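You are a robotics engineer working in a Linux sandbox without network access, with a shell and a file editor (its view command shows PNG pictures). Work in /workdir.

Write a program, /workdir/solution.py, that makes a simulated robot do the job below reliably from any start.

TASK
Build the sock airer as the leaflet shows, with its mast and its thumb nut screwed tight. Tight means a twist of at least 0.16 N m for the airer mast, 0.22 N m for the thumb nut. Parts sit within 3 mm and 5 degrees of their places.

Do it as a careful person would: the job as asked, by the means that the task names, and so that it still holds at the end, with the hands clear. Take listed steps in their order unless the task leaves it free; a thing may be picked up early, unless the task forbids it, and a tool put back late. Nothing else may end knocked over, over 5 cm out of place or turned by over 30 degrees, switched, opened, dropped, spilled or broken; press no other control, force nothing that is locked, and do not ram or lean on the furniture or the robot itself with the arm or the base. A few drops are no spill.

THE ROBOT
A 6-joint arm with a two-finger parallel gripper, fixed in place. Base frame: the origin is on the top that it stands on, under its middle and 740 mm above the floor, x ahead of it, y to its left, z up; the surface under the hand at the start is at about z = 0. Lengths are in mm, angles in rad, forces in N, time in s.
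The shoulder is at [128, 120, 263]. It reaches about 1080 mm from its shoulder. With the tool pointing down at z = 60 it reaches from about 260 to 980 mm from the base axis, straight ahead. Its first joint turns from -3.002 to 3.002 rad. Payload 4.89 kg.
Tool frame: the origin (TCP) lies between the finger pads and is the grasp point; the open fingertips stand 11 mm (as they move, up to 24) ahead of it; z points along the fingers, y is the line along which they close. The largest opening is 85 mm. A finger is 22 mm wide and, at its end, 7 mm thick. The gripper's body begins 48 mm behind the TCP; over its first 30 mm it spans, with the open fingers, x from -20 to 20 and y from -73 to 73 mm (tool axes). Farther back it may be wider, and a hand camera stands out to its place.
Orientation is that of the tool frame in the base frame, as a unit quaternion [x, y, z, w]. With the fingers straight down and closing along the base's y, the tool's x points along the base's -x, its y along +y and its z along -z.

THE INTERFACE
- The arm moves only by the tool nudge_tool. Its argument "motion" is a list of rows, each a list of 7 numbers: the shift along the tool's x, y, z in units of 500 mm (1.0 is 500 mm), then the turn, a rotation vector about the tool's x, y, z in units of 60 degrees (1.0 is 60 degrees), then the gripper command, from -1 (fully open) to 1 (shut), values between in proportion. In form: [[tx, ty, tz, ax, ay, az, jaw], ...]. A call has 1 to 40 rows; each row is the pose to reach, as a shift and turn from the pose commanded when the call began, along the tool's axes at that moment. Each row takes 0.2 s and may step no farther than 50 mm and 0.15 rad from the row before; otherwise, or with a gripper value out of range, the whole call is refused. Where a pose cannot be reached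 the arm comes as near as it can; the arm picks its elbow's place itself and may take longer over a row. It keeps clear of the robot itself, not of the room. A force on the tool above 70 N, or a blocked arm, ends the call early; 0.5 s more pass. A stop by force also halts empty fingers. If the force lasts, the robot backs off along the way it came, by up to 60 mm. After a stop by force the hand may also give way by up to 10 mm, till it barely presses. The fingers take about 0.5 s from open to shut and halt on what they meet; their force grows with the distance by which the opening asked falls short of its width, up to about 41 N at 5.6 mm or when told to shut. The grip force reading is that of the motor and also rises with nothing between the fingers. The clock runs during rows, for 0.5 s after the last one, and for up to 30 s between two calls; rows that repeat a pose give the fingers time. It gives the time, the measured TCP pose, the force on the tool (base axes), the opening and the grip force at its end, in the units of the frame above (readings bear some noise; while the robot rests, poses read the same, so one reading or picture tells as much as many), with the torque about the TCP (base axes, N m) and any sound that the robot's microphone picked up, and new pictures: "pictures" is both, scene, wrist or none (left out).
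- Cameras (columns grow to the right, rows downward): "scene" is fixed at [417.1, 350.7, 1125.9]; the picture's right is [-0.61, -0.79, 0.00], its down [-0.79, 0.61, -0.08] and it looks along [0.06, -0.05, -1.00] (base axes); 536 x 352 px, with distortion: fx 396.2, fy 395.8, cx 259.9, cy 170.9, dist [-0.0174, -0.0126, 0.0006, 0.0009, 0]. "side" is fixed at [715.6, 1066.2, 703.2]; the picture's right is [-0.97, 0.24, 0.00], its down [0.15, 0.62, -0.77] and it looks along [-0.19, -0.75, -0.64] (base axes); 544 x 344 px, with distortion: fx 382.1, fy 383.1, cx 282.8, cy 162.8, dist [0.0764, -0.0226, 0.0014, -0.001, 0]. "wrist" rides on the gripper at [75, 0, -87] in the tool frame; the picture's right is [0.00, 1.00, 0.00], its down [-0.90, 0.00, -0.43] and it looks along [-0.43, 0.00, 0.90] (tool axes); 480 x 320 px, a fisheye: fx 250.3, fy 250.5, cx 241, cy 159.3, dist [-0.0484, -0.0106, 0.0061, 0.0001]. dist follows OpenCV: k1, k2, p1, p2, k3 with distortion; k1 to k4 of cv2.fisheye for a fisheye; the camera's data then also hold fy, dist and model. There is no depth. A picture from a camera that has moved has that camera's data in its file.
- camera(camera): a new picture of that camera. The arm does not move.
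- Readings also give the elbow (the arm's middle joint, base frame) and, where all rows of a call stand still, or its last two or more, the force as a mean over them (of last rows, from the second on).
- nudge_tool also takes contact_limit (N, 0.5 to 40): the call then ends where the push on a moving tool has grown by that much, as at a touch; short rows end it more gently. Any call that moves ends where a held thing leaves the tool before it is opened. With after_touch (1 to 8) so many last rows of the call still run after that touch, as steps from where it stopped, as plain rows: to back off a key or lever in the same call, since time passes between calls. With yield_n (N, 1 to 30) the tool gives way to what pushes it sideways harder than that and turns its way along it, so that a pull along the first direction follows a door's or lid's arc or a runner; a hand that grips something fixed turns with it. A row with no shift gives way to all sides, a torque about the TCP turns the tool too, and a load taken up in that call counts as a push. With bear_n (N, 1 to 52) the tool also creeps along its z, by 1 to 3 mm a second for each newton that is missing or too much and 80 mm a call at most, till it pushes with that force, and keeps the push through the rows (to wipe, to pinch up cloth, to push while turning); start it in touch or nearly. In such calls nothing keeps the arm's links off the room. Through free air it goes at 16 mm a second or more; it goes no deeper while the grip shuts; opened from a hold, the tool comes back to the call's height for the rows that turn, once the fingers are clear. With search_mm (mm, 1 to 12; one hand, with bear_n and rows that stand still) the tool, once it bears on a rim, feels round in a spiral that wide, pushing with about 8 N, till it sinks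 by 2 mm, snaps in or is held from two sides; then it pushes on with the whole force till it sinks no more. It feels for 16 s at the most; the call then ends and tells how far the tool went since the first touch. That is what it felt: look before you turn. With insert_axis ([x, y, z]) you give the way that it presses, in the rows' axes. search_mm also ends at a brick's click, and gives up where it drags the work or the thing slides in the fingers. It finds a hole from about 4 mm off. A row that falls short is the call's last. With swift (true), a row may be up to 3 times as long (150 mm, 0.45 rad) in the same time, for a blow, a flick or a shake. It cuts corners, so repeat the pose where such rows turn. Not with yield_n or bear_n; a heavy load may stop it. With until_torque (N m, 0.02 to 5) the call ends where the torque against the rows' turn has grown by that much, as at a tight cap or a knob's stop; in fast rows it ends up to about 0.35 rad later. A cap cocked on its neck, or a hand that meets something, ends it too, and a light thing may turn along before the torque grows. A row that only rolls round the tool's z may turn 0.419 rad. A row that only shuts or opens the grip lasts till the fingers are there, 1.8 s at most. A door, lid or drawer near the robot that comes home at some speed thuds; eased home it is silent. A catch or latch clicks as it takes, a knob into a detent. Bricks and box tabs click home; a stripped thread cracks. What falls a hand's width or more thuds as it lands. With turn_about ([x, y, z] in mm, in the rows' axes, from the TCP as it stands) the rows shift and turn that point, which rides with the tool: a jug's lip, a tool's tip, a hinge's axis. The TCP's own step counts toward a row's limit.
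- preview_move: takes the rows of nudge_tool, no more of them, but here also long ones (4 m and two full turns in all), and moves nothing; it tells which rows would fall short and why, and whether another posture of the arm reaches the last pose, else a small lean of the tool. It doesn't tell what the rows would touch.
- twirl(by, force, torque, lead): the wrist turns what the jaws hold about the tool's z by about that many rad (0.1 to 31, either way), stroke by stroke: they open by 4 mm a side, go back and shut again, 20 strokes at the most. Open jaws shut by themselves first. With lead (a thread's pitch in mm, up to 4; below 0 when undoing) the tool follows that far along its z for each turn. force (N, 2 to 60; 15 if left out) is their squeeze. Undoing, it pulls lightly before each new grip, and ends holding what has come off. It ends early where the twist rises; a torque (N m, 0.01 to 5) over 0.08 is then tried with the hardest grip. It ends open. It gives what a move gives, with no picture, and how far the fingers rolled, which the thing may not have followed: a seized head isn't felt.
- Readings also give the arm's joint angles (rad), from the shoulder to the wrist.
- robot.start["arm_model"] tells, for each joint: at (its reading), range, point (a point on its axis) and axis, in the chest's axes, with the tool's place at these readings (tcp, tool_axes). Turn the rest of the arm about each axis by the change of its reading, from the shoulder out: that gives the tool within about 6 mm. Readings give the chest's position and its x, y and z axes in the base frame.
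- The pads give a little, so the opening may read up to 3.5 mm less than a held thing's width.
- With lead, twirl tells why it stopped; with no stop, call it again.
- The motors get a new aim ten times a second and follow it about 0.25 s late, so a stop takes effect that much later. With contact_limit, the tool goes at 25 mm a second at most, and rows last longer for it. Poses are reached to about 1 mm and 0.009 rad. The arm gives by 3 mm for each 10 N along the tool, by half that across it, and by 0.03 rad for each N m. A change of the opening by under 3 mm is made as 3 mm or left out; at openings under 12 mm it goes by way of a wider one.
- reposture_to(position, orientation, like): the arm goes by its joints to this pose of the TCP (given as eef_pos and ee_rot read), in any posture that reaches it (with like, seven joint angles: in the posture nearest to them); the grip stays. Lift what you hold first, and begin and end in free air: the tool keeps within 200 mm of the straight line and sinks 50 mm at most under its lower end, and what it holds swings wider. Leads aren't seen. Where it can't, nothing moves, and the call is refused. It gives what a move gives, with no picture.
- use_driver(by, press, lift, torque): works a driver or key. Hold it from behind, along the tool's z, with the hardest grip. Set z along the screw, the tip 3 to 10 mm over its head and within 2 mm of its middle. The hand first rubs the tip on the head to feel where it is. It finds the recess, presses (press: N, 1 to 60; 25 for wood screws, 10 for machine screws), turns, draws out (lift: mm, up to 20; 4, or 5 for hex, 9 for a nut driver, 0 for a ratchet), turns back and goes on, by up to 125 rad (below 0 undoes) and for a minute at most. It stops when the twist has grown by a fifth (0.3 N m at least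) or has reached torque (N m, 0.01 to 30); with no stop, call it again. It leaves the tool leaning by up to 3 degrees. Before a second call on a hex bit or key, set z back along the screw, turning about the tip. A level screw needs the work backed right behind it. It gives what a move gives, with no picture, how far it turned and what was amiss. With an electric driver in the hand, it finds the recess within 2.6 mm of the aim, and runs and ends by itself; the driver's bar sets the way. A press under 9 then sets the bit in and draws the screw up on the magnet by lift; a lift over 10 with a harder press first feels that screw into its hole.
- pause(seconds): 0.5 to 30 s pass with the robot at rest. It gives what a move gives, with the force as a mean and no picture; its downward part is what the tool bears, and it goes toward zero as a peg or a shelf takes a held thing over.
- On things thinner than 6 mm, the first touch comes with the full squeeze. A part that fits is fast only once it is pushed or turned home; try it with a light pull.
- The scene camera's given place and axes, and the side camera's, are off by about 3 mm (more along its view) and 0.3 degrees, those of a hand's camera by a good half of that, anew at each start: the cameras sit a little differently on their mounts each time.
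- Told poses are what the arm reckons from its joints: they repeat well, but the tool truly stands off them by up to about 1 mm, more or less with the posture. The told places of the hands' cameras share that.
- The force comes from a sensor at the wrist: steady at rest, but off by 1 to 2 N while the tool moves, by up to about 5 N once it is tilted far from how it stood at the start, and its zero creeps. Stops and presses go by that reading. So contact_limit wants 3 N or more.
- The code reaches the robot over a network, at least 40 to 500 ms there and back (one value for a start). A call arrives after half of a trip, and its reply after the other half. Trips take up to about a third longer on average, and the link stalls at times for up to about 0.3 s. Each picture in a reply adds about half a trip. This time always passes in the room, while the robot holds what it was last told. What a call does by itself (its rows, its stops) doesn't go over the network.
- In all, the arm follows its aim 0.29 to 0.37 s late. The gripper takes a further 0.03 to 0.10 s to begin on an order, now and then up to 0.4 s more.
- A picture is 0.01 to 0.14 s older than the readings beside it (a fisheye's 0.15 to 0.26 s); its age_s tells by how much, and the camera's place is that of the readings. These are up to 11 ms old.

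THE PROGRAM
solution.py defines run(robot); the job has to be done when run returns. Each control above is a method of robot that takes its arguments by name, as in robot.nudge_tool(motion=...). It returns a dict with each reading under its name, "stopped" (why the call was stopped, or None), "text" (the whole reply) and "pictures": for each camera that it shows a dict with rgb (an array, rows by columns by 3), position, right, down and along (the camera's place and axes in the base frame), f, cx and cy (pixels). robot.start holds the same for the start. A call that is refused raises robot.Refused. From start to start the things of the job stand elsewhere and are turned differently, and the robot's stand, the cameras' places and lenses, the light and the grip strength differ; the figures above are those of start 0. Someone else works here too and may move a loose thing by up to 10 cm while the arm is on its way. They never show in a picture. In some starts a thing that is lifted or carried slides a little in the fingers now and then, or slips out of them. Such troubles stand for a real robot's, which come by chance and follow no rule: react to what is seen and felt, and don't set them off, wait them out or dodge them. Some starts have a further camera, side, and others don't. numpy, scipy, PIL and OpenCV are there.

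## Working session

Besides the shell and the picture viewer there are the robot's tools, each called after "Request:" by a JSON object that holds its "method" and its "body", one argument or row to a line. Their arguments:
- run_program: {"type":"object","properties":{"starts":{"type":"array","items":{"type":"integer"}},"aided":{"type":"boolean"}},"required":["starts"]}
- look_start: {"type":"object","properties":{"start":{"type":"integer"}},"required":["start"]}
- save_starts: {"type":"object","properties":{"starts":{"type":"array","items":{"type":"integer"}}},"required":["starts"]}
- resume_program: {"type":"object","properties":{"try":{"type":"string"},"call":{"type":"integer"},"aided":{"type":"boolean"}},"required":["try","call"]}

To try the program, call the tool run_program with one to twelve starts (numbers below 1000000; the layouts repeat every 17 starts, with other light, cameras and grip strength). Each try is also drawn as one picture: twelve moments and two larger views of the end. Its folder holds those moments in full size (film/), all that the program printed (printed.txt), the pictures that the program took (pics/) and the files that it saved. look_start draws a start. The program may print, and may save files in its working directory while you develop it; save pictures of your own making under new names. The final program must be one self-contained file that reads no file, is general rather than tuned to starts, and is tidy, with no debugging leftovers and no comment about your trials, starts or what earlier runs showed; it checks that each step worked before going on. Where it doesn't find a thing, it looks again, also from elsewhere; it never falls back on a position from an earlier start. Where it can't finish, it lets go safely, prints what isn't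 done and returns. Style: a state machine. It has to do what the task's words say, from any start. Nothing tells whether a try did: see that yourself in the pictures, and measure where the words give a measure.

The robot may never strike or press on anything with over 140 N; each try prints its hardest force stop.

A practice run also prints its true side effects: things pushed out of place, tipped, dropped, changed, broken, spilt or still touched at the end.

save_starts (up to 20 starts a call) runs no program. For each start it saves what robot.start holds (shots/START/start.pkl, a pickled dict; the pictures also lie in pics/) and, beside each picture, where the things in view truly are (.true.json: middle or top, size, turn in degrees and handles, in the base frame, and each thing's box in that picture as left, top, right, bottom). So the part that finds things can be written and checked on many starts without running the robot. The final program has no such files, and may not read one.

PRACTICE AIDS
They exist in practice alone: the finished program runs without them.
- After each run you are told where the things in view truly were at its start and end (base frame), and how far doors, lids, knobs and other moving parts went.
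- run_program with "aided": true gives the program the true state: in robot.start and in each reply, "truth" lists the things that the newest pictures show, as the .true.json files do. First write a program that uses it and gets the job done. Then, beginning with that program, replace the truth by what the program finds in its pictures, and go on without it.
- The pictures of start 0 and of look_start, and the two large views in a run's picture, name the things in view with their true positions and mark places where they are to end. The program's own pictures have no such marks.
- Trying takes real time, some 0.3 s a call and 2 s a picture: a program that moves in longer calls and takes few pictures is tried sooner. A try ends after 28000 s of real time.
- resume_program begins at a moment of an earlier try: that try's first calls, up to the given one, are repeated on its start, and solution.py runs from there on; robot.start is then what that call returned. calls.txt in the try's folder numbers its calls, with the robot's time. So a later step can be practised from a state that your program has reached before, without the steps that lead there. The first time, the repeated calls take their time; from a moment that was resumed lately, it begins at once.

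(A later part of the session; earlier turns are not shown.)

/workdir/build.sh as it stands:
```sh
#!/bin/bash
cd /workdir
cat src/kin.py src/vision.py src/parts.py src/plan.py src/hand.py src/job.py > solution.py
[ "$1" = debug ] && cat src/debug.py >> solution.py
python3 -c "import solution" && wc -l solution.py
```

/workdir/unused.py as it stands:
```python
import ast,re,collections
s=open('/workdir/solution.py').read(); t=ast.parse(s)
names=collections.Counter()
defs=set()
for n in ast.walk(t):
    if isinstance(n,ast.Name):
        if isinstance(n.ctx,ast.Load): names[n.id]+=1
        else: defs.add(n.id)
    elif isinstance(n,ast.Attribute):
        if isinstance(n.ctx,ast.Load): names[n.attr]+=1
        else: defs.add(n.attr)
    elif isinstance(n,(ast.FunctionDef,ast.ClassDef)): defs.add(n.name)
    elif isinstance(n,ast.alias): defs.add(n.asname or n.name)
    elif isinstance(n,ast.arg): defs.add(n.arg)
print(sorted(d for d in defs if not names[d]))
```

Request:
{"method": "run_program", "body": {
  "starts": [143,146]
}}

```text
start 143: the program ran to its end; ended at 923 s after 328 calls; force stops 0; side effects: none; picture: runs/065_start143/film.png
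truly, at the start (base frame, mm): airer foot middle [492.0, 301.0, 25.0], turned -106.0 degrees; drip dish middle [598.0, 512.0, 11.0], turned -90.0 degrees; slotted crown middle [933.0, 536.0, 12.0], turned -97.0 degrees; airer arm middle [844.0, 397.0, 34.0], turned -45.0 degrees; airer arm middle [814.0, 367.0, 34.0], turned -45.0 degrees; airer arm middle [784.0, 337.0, 34.0], turned -45.0 degrees; airer arm middle [476.0, 29.0, 34.0], turned -45.0 degrees; airer arm middle [446.0, -1.0, 34.0], turned -45.0 degrees; airer arm middle [416.0, -30.0, 34.0], turned -45.0 degrees; locking disc middle [646.0, 225.0, 4.0], turned -166.0 degrees; airer mast middle [375.0, -131.0, 15.0], turned -160.0 degrees; thumb nut middle [366.0, 184.0, 21.0], turned -141.0 degrees; wool rinse flask cap middle [476.0, -295.0, 177.0], turned -133.0 degrees; sock airer leaflet middle [780.0, 70.0, 133.0], turned -134.0 degrees; wool rinse flask middle [476.0, -295.0, 93.0], turned -133.0 degrees
truly, at the end (base frame, mm): airer foot middle [492.0, 301.0, 25.0], turned -106.0 degrees; drip dish middle [492.0, 301.0, 25.0], turned -91.0 degrees; slotted crown middle [492.0, 301.0, 183.0], turned -72.0 degrees; airer arm middle [513.0, 232.0, 189.0], turned -73.0 degrees; airer arm middle [562.0, 285.0, 189.0], turned -13.0 degrees; airer arm middle [541.0, 354.0, 189.0], turned 47.0 degrees; airer arm middle [442.0, 248.0, 189.0], turned -133.0 degrees; airer arm middle [421.0, 317.0, 189.0], turned 167.0 degrees; airer arm middle [470.0, 370.0, 189.0], turned 107.0 degrees; locking disc middle [491.0, 301.0, 213.0], turned 158.0 degrees; airer mast middle [492.0, 301.0, 133.0], turned 60.0 degrees; thumb nut middle [492.0, 301.0, 230.0], turned 174.0 degrees; sock airer leaflet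 middle [780.0, 70.0, 133.0], turned -134.0 degrees
grasp, dish: the dish is not where it was
mast TIGHTEN 0.26 turn -0.0 grip 42.9 | -0.01 0.26
nut TIGHTEN 0.44 turn 0.4 grip 42.4 | -0.00 -0.00 0.22 0.44
   ON turn 7.1 | 0.39 0.47 0.41 0.48 0.49 0.46 0.40 0.49 0.51 0.49 0.58 0.51 0.59 0.45 0.55 0.60 0.49 0.52 0.46 0.52 0.44 0.49 0.45 0.50 0.49
calls 328 views 78 real 1042 s

start 146: the program ran to its end; ended at 1037 s after 367 calls; force stops 0; side effects: none; picture: runs/065_start146/film.png
truly, at the start (base frame, mm): airer foot middle [584.0, -316.0, 25.0], turned 95.0 degrees; drip dish middle [954.0, -131.0, 11.0], turned 136.0 degrees; slotted crown middle [972.0, -409.0, 12.0], turned -122.0 degrees; airer arm middle [877.0, -416.0, 34.0], turned -90.0 degrees; airer arm middle [835.0, -416.0, 34.0], turned -90.0 degrees; airer arm middle [793.0, -416.0, 34.0], turned -90.0 degrees; airer arm middle [357.0, -416.0, 34.0], turned -90.0 degrees; airer arm middle [315.0, -416.0, 34.0], turned -90.0 degrees; airer arm middle [273.0, -416.0, 34.0], turned -90.0 degrees; locking disc middle [314.0, -131.0, 4.0], turned 125.0 degrees; airer mast middle [454.0, -122.0, 15.0], turned -54.0 degrees; thumb nut middle [556.0, -471.0, 13.0], turned -89.0 degrees; wool rinse flask cap middle [128.0, -645.0, 177.0], turned -178.0 degrees; wool rinse flask middle [128.0, -645.0, 93.0], turned -178.0 degrees; sock airer leaflet middle [544.0, -619.0, 133.0], turned -177.0 degrees
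truly, at the end (base frame, mm): airer foot middle [584.0, -316.0, 25.0], turned 94.0 degrees; drip dish middle [585.0, -316.0, 25.0], turned 135.0 degrees; slotted crown middle [584.0, -316.0, 183.0], turned -168.0 degrees; airer arm middle [514.0, -331.0, 189.0], turned -168.0 degrees; airer arm middle [607.0, -248.0, 189.0], turned 72.0 degrees; airer arm middle [536.0, -262.0, 189.0], turned 132.0 degrees; airer arm middle [633.0, -370.0, 189.0], turned -48.0 degrees; airer arm middle [562.0, -385.0, 189.0], turned -108.0 degrees; airer arm middle [655.0, -301.0, 189.0], turned 12.0 degrees; locking disc middle [584.0, -316.0, 213.0], turned 75.0 degrees; airer mast middle [584.0, -316.0, 134.0], turned 15.0 degrees; thumb nut middle [584.0, -316.0, 230.0], turned 175.0 degrees; sock airer leaflet middle [544.0, -619.0, 133.0], turned -177.0 degrees
mast TIGHTEN 0.24 turn -0.0 grip 21.2 | 0.00 0.01 0.24
set_aside, nut: it slipped out of the fingers
nut TIGHTEN 0.41 turn 0.4 grip 22.0 | 0.00 0.23 0.21 0.25 0.41
   ON turn 7.5 | 0.45 0.46 0.47 0.46 0.41 0.44 0.48 0.46 0.46 0.46 0.46 0.44 0.46 0.46 0.47 0.43 0.45 0.42 0.43 0.37 0.31 0.33 0.25 0.36 0.36
calls 367 views 82 real 1107 s
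```

```bash
cd /workdir && : > inject.txt && ./build.sh && python3 unused.py; awk 'length>120' solution.py; cp solution.py final_066.py; rm -rf src_bak_066; cp -r src src_bak_066
```

```text
1977 solution.py
['_', '__call__', '__matmul__', 'aim', 'calibrate', 'check', 'choose', 'give_up', 'insert', 'look', 'recover', 'release', 'screw', 'seek', 'survey']
```

Request:
{"method": "run_program", "body": {
  "starts": [147,148,149,150,151,152,153,154,155,156,157,158]
}}

```text
start 147: the program ran to its end; ended at 903 s after 332 calls; force stops 0; side effects: none; picture: runs/066_start147/film.png
truly, at the start (base frame, mm): airer foot middle [476.0, 289.0, 25.0], turned 43.0 degrees; drip dish middle [668.0, 190.0, 11.0], turned -12.0 degrees; slotted crown middle [767.0, 500.0, 12.0], turned 88.0 degrees; airer arm middle [844.0, 326.0, 34.0], turned -45.0 degrees; airer arm middle [814.0, 296.0, 34.0], turned -45.0 degrees; airer arm middle [784.0, 267.0, 34.0], turned -45.0 degrees; airer arm middle [476.0, -42.0, 34.0], turned -45.0 degrees; airer arm middle [446.0, -71.0, 34.0], turned -45.0 degrees; airer arm middle [416.0, -101.0, 34.0], turned -45.0 degrees; locking disc middle [523.0, 131.0, 4.0], turned 13.0 degrees; airer mast middle [523.0, -17.0, 18.0], turned -164.0 degrees; thumb nut middle [294.0, -4.0, 21.0], turned -179.0 degrees; sock airer leaflet middle [765.0, -23.0, 133.0], turned -135.0 degrees
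truly, at the end (base frame, mm): airer foot middle [475.0, 290.0, 25.0], turned 43.0 degrees; drip dish middle [475.0, 289.0, 25.0], turned -14.0 degrees; slotted crown middle [475.0, 290.0, 183.0], turned 169.0 degrees; airer arm middle [498.0, 221.0, 189.0], turned -72.0 degrees; airer arm middle [404.0, 304.0, 189.0], turned 169.0 degrees; airer arm middle [428.0, 236.0, 189.0], turned -131.0 degrees; airer arm middle [523.0, 344.0, 189.0], turned 48.0 degrees; airer arm middle [546.0, 276.0, 189.0], turned -11.0 degrees; airer arm middle [452.0, 358.0, 189.0], turned 109.0 degrees; locking disc middle [475.0, 290.0, 213.0], turned -15.0 degrees; airer mast middle [475.0, 290.0, 133.0], turned 33.0 degrees; thumb nut middle [475.0, 290.0, 230.0], turned 139.0 degrees

start 148: the program ran to its end; ended at 817 s after 299 calls; force stops 0; side effects: none; picture: runs/066_start148/film.png
truly, at the start (base frame, mm): airer foot middle [428.0, 318.0, 25.0], turned -98.0 degrees; drip dish middle [591.0, 573.0, 11.0], turned 119.0 degrees; slotted crown middle [603.0, 161.0, 12.0], turned 85.0 degrees; airer arm middle [844.0, 397.0, 34.0], turned -45.0 degrees; airer arm middle [814.0, 367.0, 34.0], turned -45.0 degrees; airer arm middle [784.0, 337.0, 34.0], turned -45.0 degrees; airer arm middle [476.0, 29.0, 34.0], turned -45.0 degrees; airer arm middle [446.0, -1.0, 34.0], turned -45.0 degrees; airer arm middle [416.0, -30.0, 34.0], turned -45.0 degrees; locking disc middle [543.0, 62.0, 4.0], turned 16.0 degrees; airer mast middle [359.0, -68.0, 15.0], turned 162.0 degrees; thumb nut middle [536.0, -123.0, 13.0], turned 172.0 degrees; sock airer leaflet middle [790.0, 39.0, 133.0], turned -136.0 degrees; wool rinse flask cap middle [476.0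, -295.0, 177.0], turned -133.0 degrees; wool rinse flask middle [476.0, -295.0, 93.0], turned -133.0 degrees
truly, at the end (base frame, mm): airer foot middle [428.0, 318.0, 25.0], turned -98.0 degrees; drip dish middle [428.0, 318.0, 25.0], turned 119.0 degrees; slotted crown middle [428.0, 318.0, 183.0], turned 114.0 degrees; airer arm middle [399.0, 383.0, 189.0], turned 115.0 degrees; airer arm middle [456.0, 252.0, 189.0], turned -66.0 degrees; airer arm middle [471.0, 375.0, 189.0], turned 53.0 degrees; airer arm middle [357.0, 326.0, 189.0], turned 173.0 degrees; airer arm middle [499.0, 308.0, 189.0], turned -8.0 degrees; airer arm middle [385.0, 260.0, 189.0], turned -127.0 degrees; locking disc middle [428.0, 319.0, 213.0], turned -18.0 degrees; airer mast middle [428.0, 318.0, 133.0], turned 13.0 degrees; thumb nut middle [428.0, 318.0, 230.0], turned 127.0 degrees

start 149: the program ran to its end; ended at 957 s after 393 calls; force stops 0; side effects: none; picture: runs/066_start149/film.png
truly, at the start (base frame, mm): airer foot middle [398.0, -488.0, 25.0], turned 161.0 degrees; drip dish middle [104.0, -513.0, 11.0], turned -135.0 degrees; slotted crown middle [186.0, -349.0, 12.0], turned 3.0 degrees; airer arm middle [416.0, -223.0, 34.0], turned 0.0 degrees; airer arm middle [416.0, -265.0, 34.0], turned 0.0 degrees; airer arm middle [416.0, -307.0, 34.0], turned 0.0 degrees; airer arm middle [416.0, -743.0, 34.0], turned 0.0 degrees; airer arm middle [416.0, -785.0, 34.0], turned 0.0 degrees; airer arm middle [416.0, -827.0, 34.0], turned 0.0 degrees; locking disc middle [302.0, -738.0, 9.0], turned 135.0 degrees; airer mast middle [351.0, -887.0, 17.0], turned -45.0 degrees; thumb nut middle [126.0, -795.0, 13.0], turned 42.0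 degrees
truly, at the end (base frame, mm): airer foot middle [398.0, -488.0, 25.0], turned 161.0 degrees; drip dish middle [399.0, -487.0, 25.0], turned -135.0 degrees; slotted crown middle [398.0, -488.0, 183.0], turned -38.0 degrees; airer arm middle [454.0, -533.0, 189.0], turned -39.0 degrees; airer arm middle [387.0, -560.0, 189.0], turned -99.0 degrees; airer arm middle [409.0, -417.0, 189.0], turned 81.0 degrees; airer arm middle [342.0, -443.0, 189.0], turned 141.0 degrees; airer arm middle [465.0, -462.0, 189.0], turned 21.0 degrees; airer arm middle [331.0, -515.0, 189.0], turned -158.0 degrees; locking disc middle [398.0, -487.0, 213.0], turned 102.0 degrees; airer mast middle [398.0, -488.0, 133.0], turned 97.0 degrees; thumb nut middle [398.0, -488.0, 230.0], turned 14.0 degrees; sock airer leaflet middle [633.0, -463.0, 133.0], turned -89.0 degrees

start 150: the program ran to its end; ended at 792 s after 313 calls; force stops 0; side effects: none; picture: runs/066_start150/film.png
truly, at the start (base frame, mm): airer foot middle [634.0, 98.0, 25.0], turned 45.0 degrees; drip dish middle [624.0, 458.0, 11.0], turned 76.0 degrees; slotted crown middle [816.0, 598.0, 12.0], turned 167.0 degrees; airer arm middle [914.0, 326.0, 34.0], turned -45.0 degrees; airer arm middle [885.0, 296.0, 34.0], turned -45.0 degrees; airer arm middle [855.0, 267.0, 34.0], turned -45.0 degrees; airer arm middle [547.0, -42.0, 34.0], turned -45.0 degrees; airer arm middle [517.0, -71.0, 34.0], turned -45.0 degrees; airer arm middle [487.0, -101.0, 34.0], turned -45.0 degrees; locking disc middle [606.0, 277.0, 4.0], turned -43.0 degrees; airer mast middle [499.0, 38.0, 23.0], turned 0.0 degrees; thumb nut middle [407.0, -157.0, 13.0], turned 113.0 degrees; wool rinse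 flask cap middle [547.0, -366.0, 177.0], turned -133.0 degrees; wool rinse flask middle [547.0, -366.0, 93.0], turned -133.0 degrees; sock airer leaflet middle [857.0, -5.0, 133.0], turned -140.0 degrees
truly, at the end (base frame, mm): airer foot middle [633.0, 98.0, 25.0], turned 45.0 degrees; drip dish middle [633.0, 98.0, 25.0], turned 75.0 degrees; slotted crown middle [633.0, 97.0, 183.0], turned -153.0 degrees; airer arm middle [628.0, 25.0, 189.0], turned -94.0 degrees; airer arm middle [639.0, 169.0, 189.0], turned 85.0 degrees; airer arm middle [698.0, 129.0, 189.0], turned 26.0 degrees; airer arm middle [573.0, 138.0, 189.0], turned 146.0 degrees; airer arm middle [693.0, 57.0, 189.0], turned -34.0 degrees; airer arm middle [568.0, 65.0, 189.0], turned -154.0 degrees; locking disc middle [633.0, 98.0, 213.0], turned -85.0 degrees; airer mast middle [633.0, 98.0, 133.0], turned 52.0 degrees; thumb nut middle [633.0, 98.0, 230.0], turned 79.0 degrees; sock airer leaflet middle [857.0, -5.0, 133.0], turned -140.0 degrees

start 151: the program ran to its end; ended at 819 s after 270 calls; force stops 0; side effects: none; picture: runs/066_start151/film.png
truly, at the start (base frame, mm): airer foot middle [539.0, 210.0, 25.0], turned 164.0 degrees; drip dish middle [615.0, 526.0, 11.0], turned 127.0 degrees; slotted crown middle [854.0, 385.0, 12.0], turned 148.0 degrees; airer arm middle [773.0, 326.0, 34.0], turned -45.0 degrees; airer arm middle [743.0, 296.0, 34.0], turned -45.0 degrees; airer arm middle [713.0, 267.0, 34.0], turned -45.0 degrees; airer arm middle [405.0, -42.0, 34.0], turned -45.0 degrees; airer arm middle [375.0, -71.0, 34.0], turned -45.0 degrees; airer arm middle [346.0, -101.0, 34.0], turned -45.0 degrees; locking disc middle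 [342.0, 230.0, 4.0], turned 112.0 degrees; airer mast middle [466.0, -7.0, 15.0], turned -92.0 degrees; thumb nut middle [214.0, -124.0, 13.0], turned -25.0 degrees
truly, at the end (base frame, mm): airer foot middle [539.0, 210.0, 25.0], turned 164.0 degrees; drip dish middle [539.0, 211.0, 25.0], turned 126.0 degrees; slotted crown middle [539.0, 211.0, 183.0], turned -135.0 degrees; airer arm middle [469.0, 230.0, 189.0], turned 165.0 degrees; airer arm middle [590.0, 261.0, 189.0], turned 45.0 degrees; airer arm middle [487.0, 160.0, 189.0], turned -135.0 degrees; airer arm middle [608.0, 192.0, 189.0], turned -15.0 degrees; airer arm middle [557.0, 141.0, 189.0], turned -75.0 degrees; airer arm middle [520.0, 281.0, 189.0], turned 105.0 degrees; locking disc middle [539.0, 210.0, 213.0], turned 90.0 degrees; airer mast middle [539.0, 210.0, 133.0], turned 14.0 degrees; thumb nut middle [539.0, 210.0, 230.0], turned -54.0 degrees; sock airer leaflet middle [746.0, 12.0, 133.0], turned -135.0 degrees

start 152: the program ran to its end; ended at 854 s after 330 calls; force stops 0; side effects: none; picture: runs/066_start152/film.png
truly, at the start (base frame, mm): airer foot middle [506.0, 284.0, 25.0], turned 140.0 degrees; drip dish middle [554.0, 492.0, 11.0], turned 31.0 degrees; slotted crown middle [634.0, 379.0, 12.0], turned 53.0 degrees; airer arm middle [808.0, 361.0, 34.0], turned -45.0 degrees; airer arm middle [779.0, 331.0, 34.0], turned -45.0 degrees; airer arm middle [749.0, 302.0, 34.0], turned -45.0 degrees; airer arm middle [441.0, -6.0, 34.0], turned -45.0 degrees; airer arm middle [411.0, -36.0, 34.0], turned -45.0 degrees; airer arm middle [381.0, -66.0, 34.0], turned -45.0 degrees; locking disc middle [602.0, 132.0, 4.0], turned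 28.0 degrees; airer mast middle [283.0, 65.0, 21.0], turned -114.0 degrees; thumb nut middle [350.0, 308.0, 13.0], turned 18.0 degrees
truly, at the end (base frame, mm): airer foot middle [506.0, 284.0, 25.0], turned 139.0 degrees; drip dish middle [506.0, 284.0, 25.0], turned 30.0 degrees; slotted crown middle [507.0, 284.0, 183.0], turned 107.0 degrees; airer arm middle [577.0, 267.0, 189.0], turned -14.0 degrees; airer arm middle [557.0, 336.0, 189.0], turned 47.0 degrees; airer arm middle [457.0, 231.0, 189.0], turned -133.0 degrees; airer arm middle [436.0, 300.0, 189.0], turned 166.0 degrees; airer arm middle [486.0, 353.0, 189.0], turned 106.0 degrees; airer arm middle [527.0, 215.0, 189.0], turned -73.0 degrees; locking disc middle [506.0, 284.0, 213.0], turned -7.0 degrees; airer mast middle [506.0, 284.0, 133.0], turned 38.0 degrees; thumb nut middle [506.0, 284.0, 230.0], turned -81.0 degrees; sock airer leaflet middle [716.0, -19.0, 133.0], turned -132.0 degrees
insert, mast: it meets the rim too early

start 153: the program ran to its end; ended at 721 s after 262 calls; force stops 0; side effects: none; picture: runs/066_start153/film.png
truly, at the start (base frame, mm): airer foot middle [574.0, 160.0, 25.0], turned 113.0 degrees; drip dish middle [551.0, 427.0, 11.0], turned 46.0 degrees; slotted crown middle [884.0, 554.0, 12.0], turned 68.0 degrees; airer arm middle [844.0, 397.0, 34.0], turned -45.0 degrees; airer arm middle [814.0, 367.0, 34.0], turned -45.0 degrees; airer arm middle [784.0, 337.0, 34.0], turned -45.0 degrees; airer arm middle [476.0, 29.0, 34.0], turned -45.0 degrees; airer arm middle [446.0, -1.0, 34.0], turned -45.0 degrees; airer arm middle [416.0, -30.0, 34.0], turned -45.0 degrees; locking disc middle [310.0, 128.0, 12.0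], turned -159.0 degrees; airer mast middle [363.0, 299.0, 15.0], turned -7.0 degrees; thumb nut middle [238.0, -44.0, 13.0], turned 174.0 degrees
truly, at the end (base frame, mm): airer foot middle [574.0, 160.0, 25.0], turned 113.0 degrees; drip dish middle [574.0, 160.0, 25.0], turned 45.0 degrees; slotted crown middle [574.0, 160.0, 183.0], turned 90.0 degrees; airer arm middle [574.0, 232.0, 189.0], turned 90.0 degrees; airer arm middle [574.0, 88.0, 189.0], turned -90.0 degrees; airer arm middle [637.0, 124.0, 189.0], turned -30.0 degrees; airer arm middle [511.0, 124.0, 189.0], turned -150.0 degrees; airer arm middle [637.0, 195.0, 189.0], turned 30.0 degrees; airer arm middle [511.0, 196.0, 189.0], turned 150.0 degrees; locking disc middle [574.0, 160.0, 213.0], turned 167.0 degrees; airer mast middle [574.0, 160.0, 133.0], turned 53.0 degrees; thumb nut middle [574.0, 160.0, 230.0], turned 130.0 degrees; sock airer leaflet middle [782.0, 66.0, 133.0], turned -134.0 degrees

start 154: the program ran to its end; ended at 754 s after 296 calls; force stops 0; side effects: none; picture: runs/066_start154/film.png
truly, at the start (base frame, mm): airer foot middle [375.0, -539.0, 25.0], turned 80.0 degrees; drip dish middle [135.0, -429.0, 11.0], turned 65.0 degrees; slotted crown middle [215.0, -232.0, 12.0], turned 44.0 degrees; airer arm middle [416.0, -223.0, 34.0], turned 0.0 degrees; airer arm middle [416.0, -265.0, 34.0], turned 0.0 degrees; airer arm middle [416.0, -307.0, 34.0], turned 0.0 degrees; airer arm middle [416.0, -743.0, 34.0], turned 0.0 degrees; airer arm middle [416.0, -785.0, 34.0], turned 0.0 degrees; airer arm middle [416.0, -827.0, 34.0], turned 0.0 degrees; locking disc middle [233.0, -797.0, 12.0], turned 64.0 degrees; airer mast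 middle [91.0, -687.0, 15.0], turned -94.0 degrees; thumb nut middle [207.0, -566.0, 13.0], turned -15.0 degrees
truly, at the end (base frame, mm): airer foot middle [375.0, -539.0, 25.0], turned 80.0 degrees; drip dish middle [375.0, -539.0, 25.0], turned 65.0 degrees; slotted crown middle [375.0, -539.0, 183.0], turned 21.0 degrees; airer arm middle [307.0, -564.0, 189.0], turned -159.0 degrees; airer arm middle [363.0, -610.0, 189.0], turned -99.0 degrees; airer arm middle [431.0, -584.0, 189.0], turned -39.0 degrees; airer arm middle [319.0, -493.0, 189.0], turned 141.0 degrees; airer arm middle [387.0, -467.0, 189.0], turned 80.0 degrees; airer arm middle [442.0, -513.0, 189.0], turned 21.0 degrees; locking disc middle [374.0, -539.0, 213.0], turned 37.0 degrees; airer mast middle [375.0, -539.0, 133.0], turned 69.0 degrees; thumb nut middle [374.0, -539.0, 230.0], turned -43.0 degrees; sock airer leaflet middle [611.0, -476.0, 133.0], turned -87.0 degrees

start 155: the program ran to its end; ended at 773 s after 294 calls; force stops 0; side effects: none; picture: runs/066_start155/film.png
truly, at the start (base frame, mm): airer foot middle [681.0, 213.0, 25.0], turned 77.0 degrees; drip dish middle [439.0, 309.0, 11.0], turned -110.0 degrees; slotted crown middle [713.0, 552.0, 12.0], turned -4.0 degrees; airer arm middle [879.0, 361.0, 34.0], turned -45.0 degrees; airer arm middle [849.0, 331.0, 34.0], turned -45.0 degrees; airer arm middle [820.0, 302.0, 34.0], turned -45.0 degrees; airer arm middle [511.0, -6.0, 34.0], turned -45.0 degrees; airer arm middle [482.0, -36.0, 34.0], turned -45.0 degrees; airer arm middle [452.0, -66.0, 34.0], turned -45.0 degrees; locking disc middle [618.0, 44.0, 4.0], turned -134.0 degrees; airer mast middle [457.0, 98.0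, 15.0], turned -136.0 degrees; thumb nut middle [337.0, 205.0, 13.0], turned -46.0 degrees
truly, at the end (base frame, mm): airer foot middle [681.0, 213.0, 25.0], turned 77.0 degrees; drip dish middle [681.0, 212.0, 25.0], turned -110.0 degrees; slotted crown middle [681.0, 212.0, 183.0], turned 48.0 degrees; airer arm middle [611.0, 227.0, 189.0], turned 168.0 degrees; airer arm middle [730.0, 266.0, 189.0], turned 48.0 degrees; airer arm middle [633.0, 158.0, 189.0], turned -132.0 degrees; airer arm middle [752.0, 197.0, 189.0], turned -12.0 degrees; airer arm middle [659.0, 281.0, 189.0], turned 108.0 degrees; airer arm middle [703.0, 143.0, 189.0], turned -72.0 degrees; locking disc middle [681.0, 212.0, 213.0], turned -149.0 degrees; airer mast middle [681.0, 213.0, 133.0], turned 15.0 degrees; thumb nut middle [681.0, 213.0, 230.0], turned -68.0 degrees; sock airer leaflet middle [807.0, 3.0, 133.0], turned -134.0 degrees
grasp, disc: it has moved

start 156: the program ran to its end; ended at 896 s after 317 calls; force stops 0; side effects: none; picture: runs/066_start156/film.png
truly, at the start (base frame, mm): airer foot middle [578.0, 169.0, 25.0], turned 142.0 degrees; drip dish middle [524.0, 424.0, 11.0], turned -123.0 degrees; slotted crown middle [390.0, 191.0, 12.0], turned -49.0 degrees; airer arm middle [773.0, 326.0, 34.0], turned -45.0 degrees; airer arm middle [743.0, 296.0, 34.0], turned -45.0 degrees; airer arm middle [713.0, 267.0, 34.0], turned -45.0 degrees; airer arm middle [405.0, -42.0, 34.0], turned -45.0 degrees; airer arm middle [375.0, -71.0, 34.0], turned -45.0 degrees; airer arm middle [346.0, -101.0, 34.0], turned -45.0 degrees; locking disc middle [486.0, 21.0, 4.0], turned -89.0 degrees; airer mast middle [416.0, 103.0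, 15.0], turned 50.0 degrees; thumb nut middle [227.0, 191.0, 13.0], turned 47.0 degrees; sock airer leaflet middle [698.0, -22.0, 133.0], turned -136.0 degrees; wool rinse flask cap middle [405.0, -366.0, 177.0], turned -133.0 degrees; wool rinse flask middle [405.0, -366.0, 93.0], turned -133.0 degrees
truly, at the end (base frame, mm): airer foot middle [578.0, 169.0, 25.0], turned 142.0 degrees; drip dish middle [578.0, 169.0, 25.0], turned -120.0 degrees; slotted crown middle [578.0, 168.0, 183.0], turned -26.0 degrees; airer arm middle [514.0, 201.0, 189.0], turned 153.0 degrees; airer arm middle [638.0, 208.0, 189.0], turned 33.0 degrees; airer arm middle [518.0, 128.0, 189.0], turned -146.0 degrees; airer arm middle [643.0, 136.0, 189.0], turned -27.0 degrees; airer arm middle [574.0, 241.0, 189.0], turned 93.0 degrees; airer arm middle [583.0, 96.0, 189.0], turned -86.0 degrees; locking disc middle [578.0, 169.0, 213.0], turned -124.0 degrees; airer mast middle [578.0, 169.0, 133.0], turned 6.0 degrees; thumb nut middle [578.0, 169.0, 230.0], turned 3.0 degrees; sock airer leaflet middle [698.0, -22.0, 133.0], turned -136.0 degrees
aim, dish: it slipped out of the fingers

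start 157: the program ran to its end; ended at 1010 s after 374 calls; force stops 0; side effects: none; picture: runs/066_start157/film.png
truly, at the start (base frame, mm): airer foot middle [631.0, 98.0, 25.0], turned 51.0 degrees; drip dish middle [541.0, 335.0, 11.0], turned -128.0 degrees; slotted crown middle [699.0, 560.0, 12.0], turned -84.0 degrees; airer arm middle [914.0, 326.0, 34.0], turned -45.0 degrees; airer arm middle [885.0, 296.0, 34.0], turned -45.0 degrees; airer arm middle [855.0, 267.0, 34.0], turned -45.0 degrees; airer arm middle [547.0, -42.0, 34.0], turned -45.0 degrees; airer arm middle [517.0, -71.0, 34.0], turned -45.0 degrees; airer arm middle [487.0, -101.0, 34.0], turned -45.0 degrees; locking disc middle [387.0, 225.0, 4.0], turned 41.0 degrees; airer mast middle [486.0, -235.0, 15.0], turned -157.0 degrees; thumb nut middle [344.0, -137.0, 13.0], turned 87.0 degrees; wool rinse flask cap middle [547.0, -366.0, 177.0], turned -133.0 degrees; wool rinse flask middle [547.0, -366.0, 93.0], turned -133.0 degrees; washing line carton middle [454.0, -459.0, 40.0], turned -133.0 degrees; sock airer leaflet middle [810.0, -67.0, 133.0], turned -136.0 degrees
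truly, at the end (base frame, mm): airer foot middle [631.0, 98.0, 25.0], turned 50.0 degrees; drip dish middle [632.0, 97.0, 25.0], turned -129.0 degrees; slotted crown middle [632.0, 98.0, 183.0], turned -25.0 degrees; airer arm middle [627.0, 170.0, 189.0], turned 94.0 degrees; airer arm middle [637.0, 26.0, 189.0], turned -86.0 degrees; airer arm middle [697.0, 67.0, 189.0], turned -25.0 degrees; airer arm middle [572.0, 58.0, 189.0], turned -146.0 degrees; airer arm middle [692.0, 139.0, 189.0], turned 34.0 degrees; airer arm middle [567.0, 130.0, 189.0], turned 154.0 degrees; locking disc middle [631.0, 98.0, 213.0], turned 9.0 degrees; airer mast middle [631.0, 98.0, 133.0], turned 1.0 degrees; thumb nut middle [631.0, 98.0, 230.0], turned 90.0 degrees; sock airer leaflet middle [810.0, -67.0, 133.0], turned -136.0 degrees

start 158: the program ran to its end; ended at 953 s after 340 calls; force stops 0; side effects: none; picture: runs/066_start158/film.png
truly, at the start (base frame, mm): airer foot middle [486.0, 242.0, 25.0], turned -40.0 degrees; drip dish middle [675.0, 151.0, 11.0], turned 143.0 degrees; slotted crown middle [545.0, 395.0, 12.0], turned 16.0 degrees; airer arm middle [879.0, 291.0, 34.0], turned -45.0 degrees; airer arm middle [849.0, 261.0, 34.0], turned -45.0 degrees; airer arm middle [820.0, 231.0, 34.0], turned -45.0 degrees; airer arm middle [511.0, -77.0, 34.0], turned -45.0 degrees; airer arm middle [482.0, -107.0, 34.0], turned -45.0 degrees; airer arm middle [452.0, -136.0, 34.0], turned -45.0 degrees; locking disc middle [369.0, 143.0, 4.0], turned 71.0 degrees; airer mast middle [558.0, 28.0, 15.0], turned -66.0 degrees; thumb nut middle [389.0, -175.0, 13.0], turned -52.0 degrees
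truly, at the end (base frame, mm): airer foot middle [486.0, 242.0, 25.0], turned -41.0 degrees; drip dish middle [486.0, 243.0, 25.0], turned 144.0 degrees; slotted crown middle [486.0, 242.0, 183.0], turned 47.0 degrees; airer arm middle [466.0, 311.0, 189.0], turned 106.0 degrees; airer arm middle [556.0, 225.0, 189.0], turned -14.0 degrees; airer arm middle [537.0, 294.0, 189.0], turned 46.0 degrees; airer arm middle [436.0, 190.0, 189.0], turned -134.0 degrees; airer arm middle [416.0, 259.0, 189.0], turned 166.0 degrees; airer arm middle [506.0, 173.0, 189.0], turned -74.0 degrees; locking disc middle [486.0, 242.0, 213.0], turned 45.0 degrees; airer mast middle [486.0, 242.0, 133.0], turned 128.0 degrees; thumb nut middle [486.0, 242.0, 230.0], turned -131.0 degrees
grasp, mast: it slipped out of the fingers
grasp, disc: it has moved
grasp, arm: it slipped out of the fingers
```

```bash
cd /workdir; cmp solution.py final_066.py && cmp solution.py runs/066_start158/solution.py && echo same; grep -n "open(\|pickle\|truth\|imwrite\|TODO\|debug" solution.py; grep -n "#" solution.py | grep -v "^[0-9]*:# -----" | head -20; grep -n "print(" solution.py; for d in runs/066_start*; do echo "$d twirls $(grep -c twirl $d/calls.txt) | $(tr '\n' ';' < $d/printed.txt)"; done; sed -n 1,22p solution.py
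python3 - <<'E'
from PIL import Image
import glob
print(sorted(glob.glob('/workdir/runs/066_start158/film/*'))[-4:], Image.open('/workdir/runs/066_start158/film.png').size)
E
```

```text
same
1507:    # ------------------------------------------------------------ moving and looking
1693:    # ------------------------------------------------------------ where parts go
1731:    # ------------------------------------------------------------ the states
1485:                print(f"{state.name.lower()}, {self.part.kind.name}: {trouble}")
1969:        print("not done:", ", ".join(part.kind.name for part in left))
runs/066_start147 twirls 5 | 
runs/066_start148 twirls 5 | 
runs/066_start149 twirls 6 | 
runs/066_start150 twirls 5 | 
runs/066_start151 twirls 5 | 
runs/066_start152 twirls 5 | insert, mast: it meets the rim too early;
runs/066_start153 twirls 5 | 
runs/066_start154 twirls 5 | 
runs/066_start155 twirls 5 | grasp, disc: it has moved;
runs/066_start156 twirls 5 | aim, dish: it slipped out of the fingers;
runs/066_start157 twirls 6 | 
runs/066_start158 twirls 5 | grasp, mast: it slipped out of the fingers;grasp, disc: it has moved;grasp, arm: it slipped out of the fingers;
"""Builds the sock airer: dish, mast, crown, six arms, locking disc and thumb nut, in the leaflet's order.

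Every part is found in pictures, taken with a grasp planned round its neighbours, measured again
in the fingers, and felt onto its seat. Lengths are in mm, angles in rad, in the robot's base frame.
"""
import contextlib
import copy
import itertools
import math
from dataclasses import dataclass, replace
from enum import Enum
from functools import cached_property, lru_cache

import cv2
import numpy as np
from scipy import ndimage
from scipy.optimize import least_squares
from scipy.spatial.transform import Rotation

EX, EY, UP = np.eye(3)
YAWS = np.radians(np.arange(0, 360, 15))
ARM_JOINTS = [0, 1, 3, 4, 5, 6]
['/workdir/runs/066_start158/film/08_500s.png', '/workdir/runs/066_start158/film/09_617s.png', '/workdir/runs/066_start158/film/10_905s.png', '/workdir/runs/066_start158/film/11_953s.png'] (1280, 1000)
```

View /workdir/runs/066_start158/film.png

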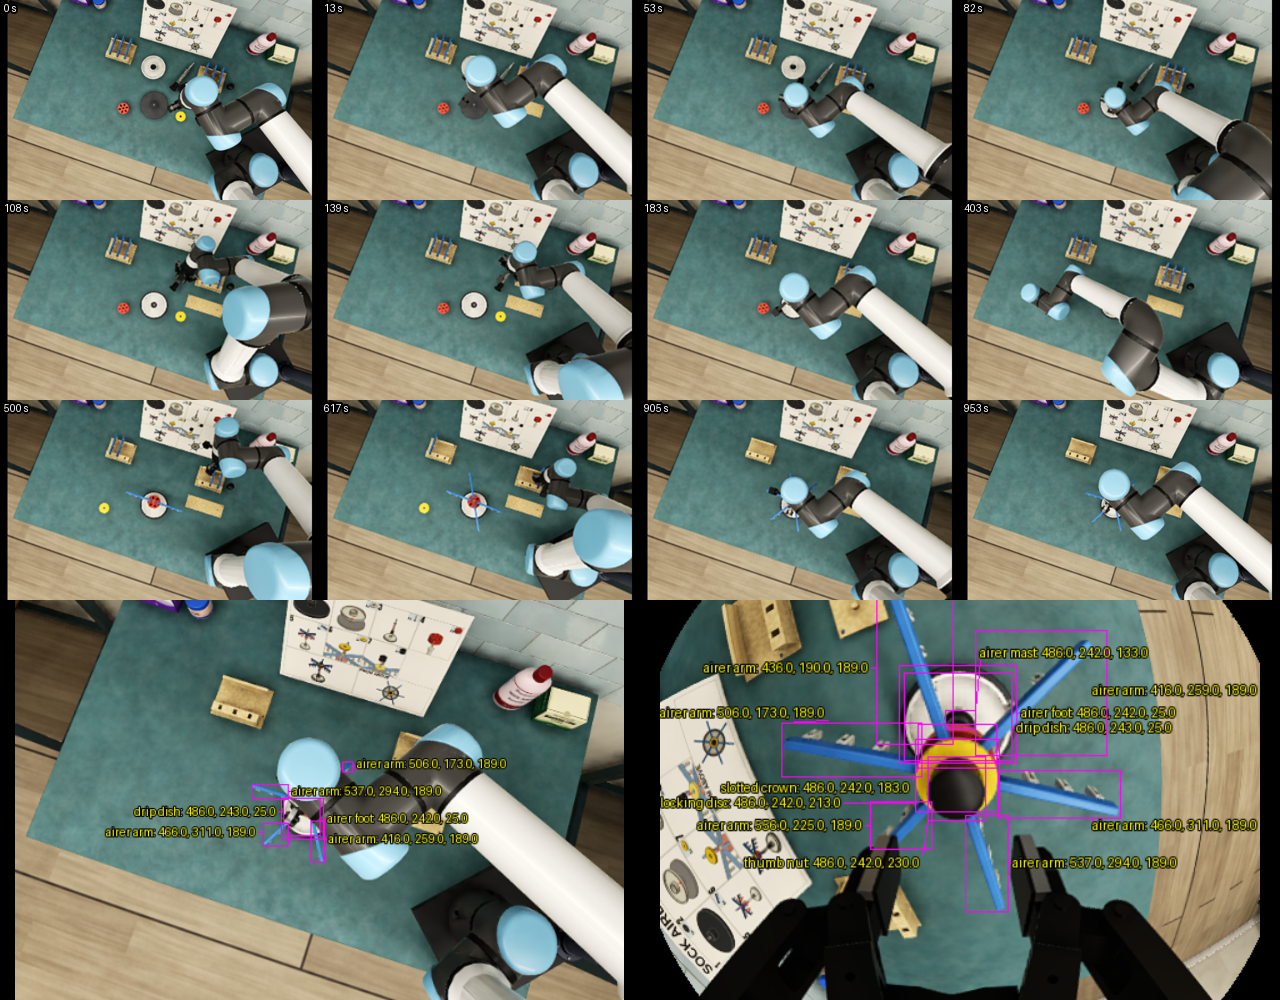

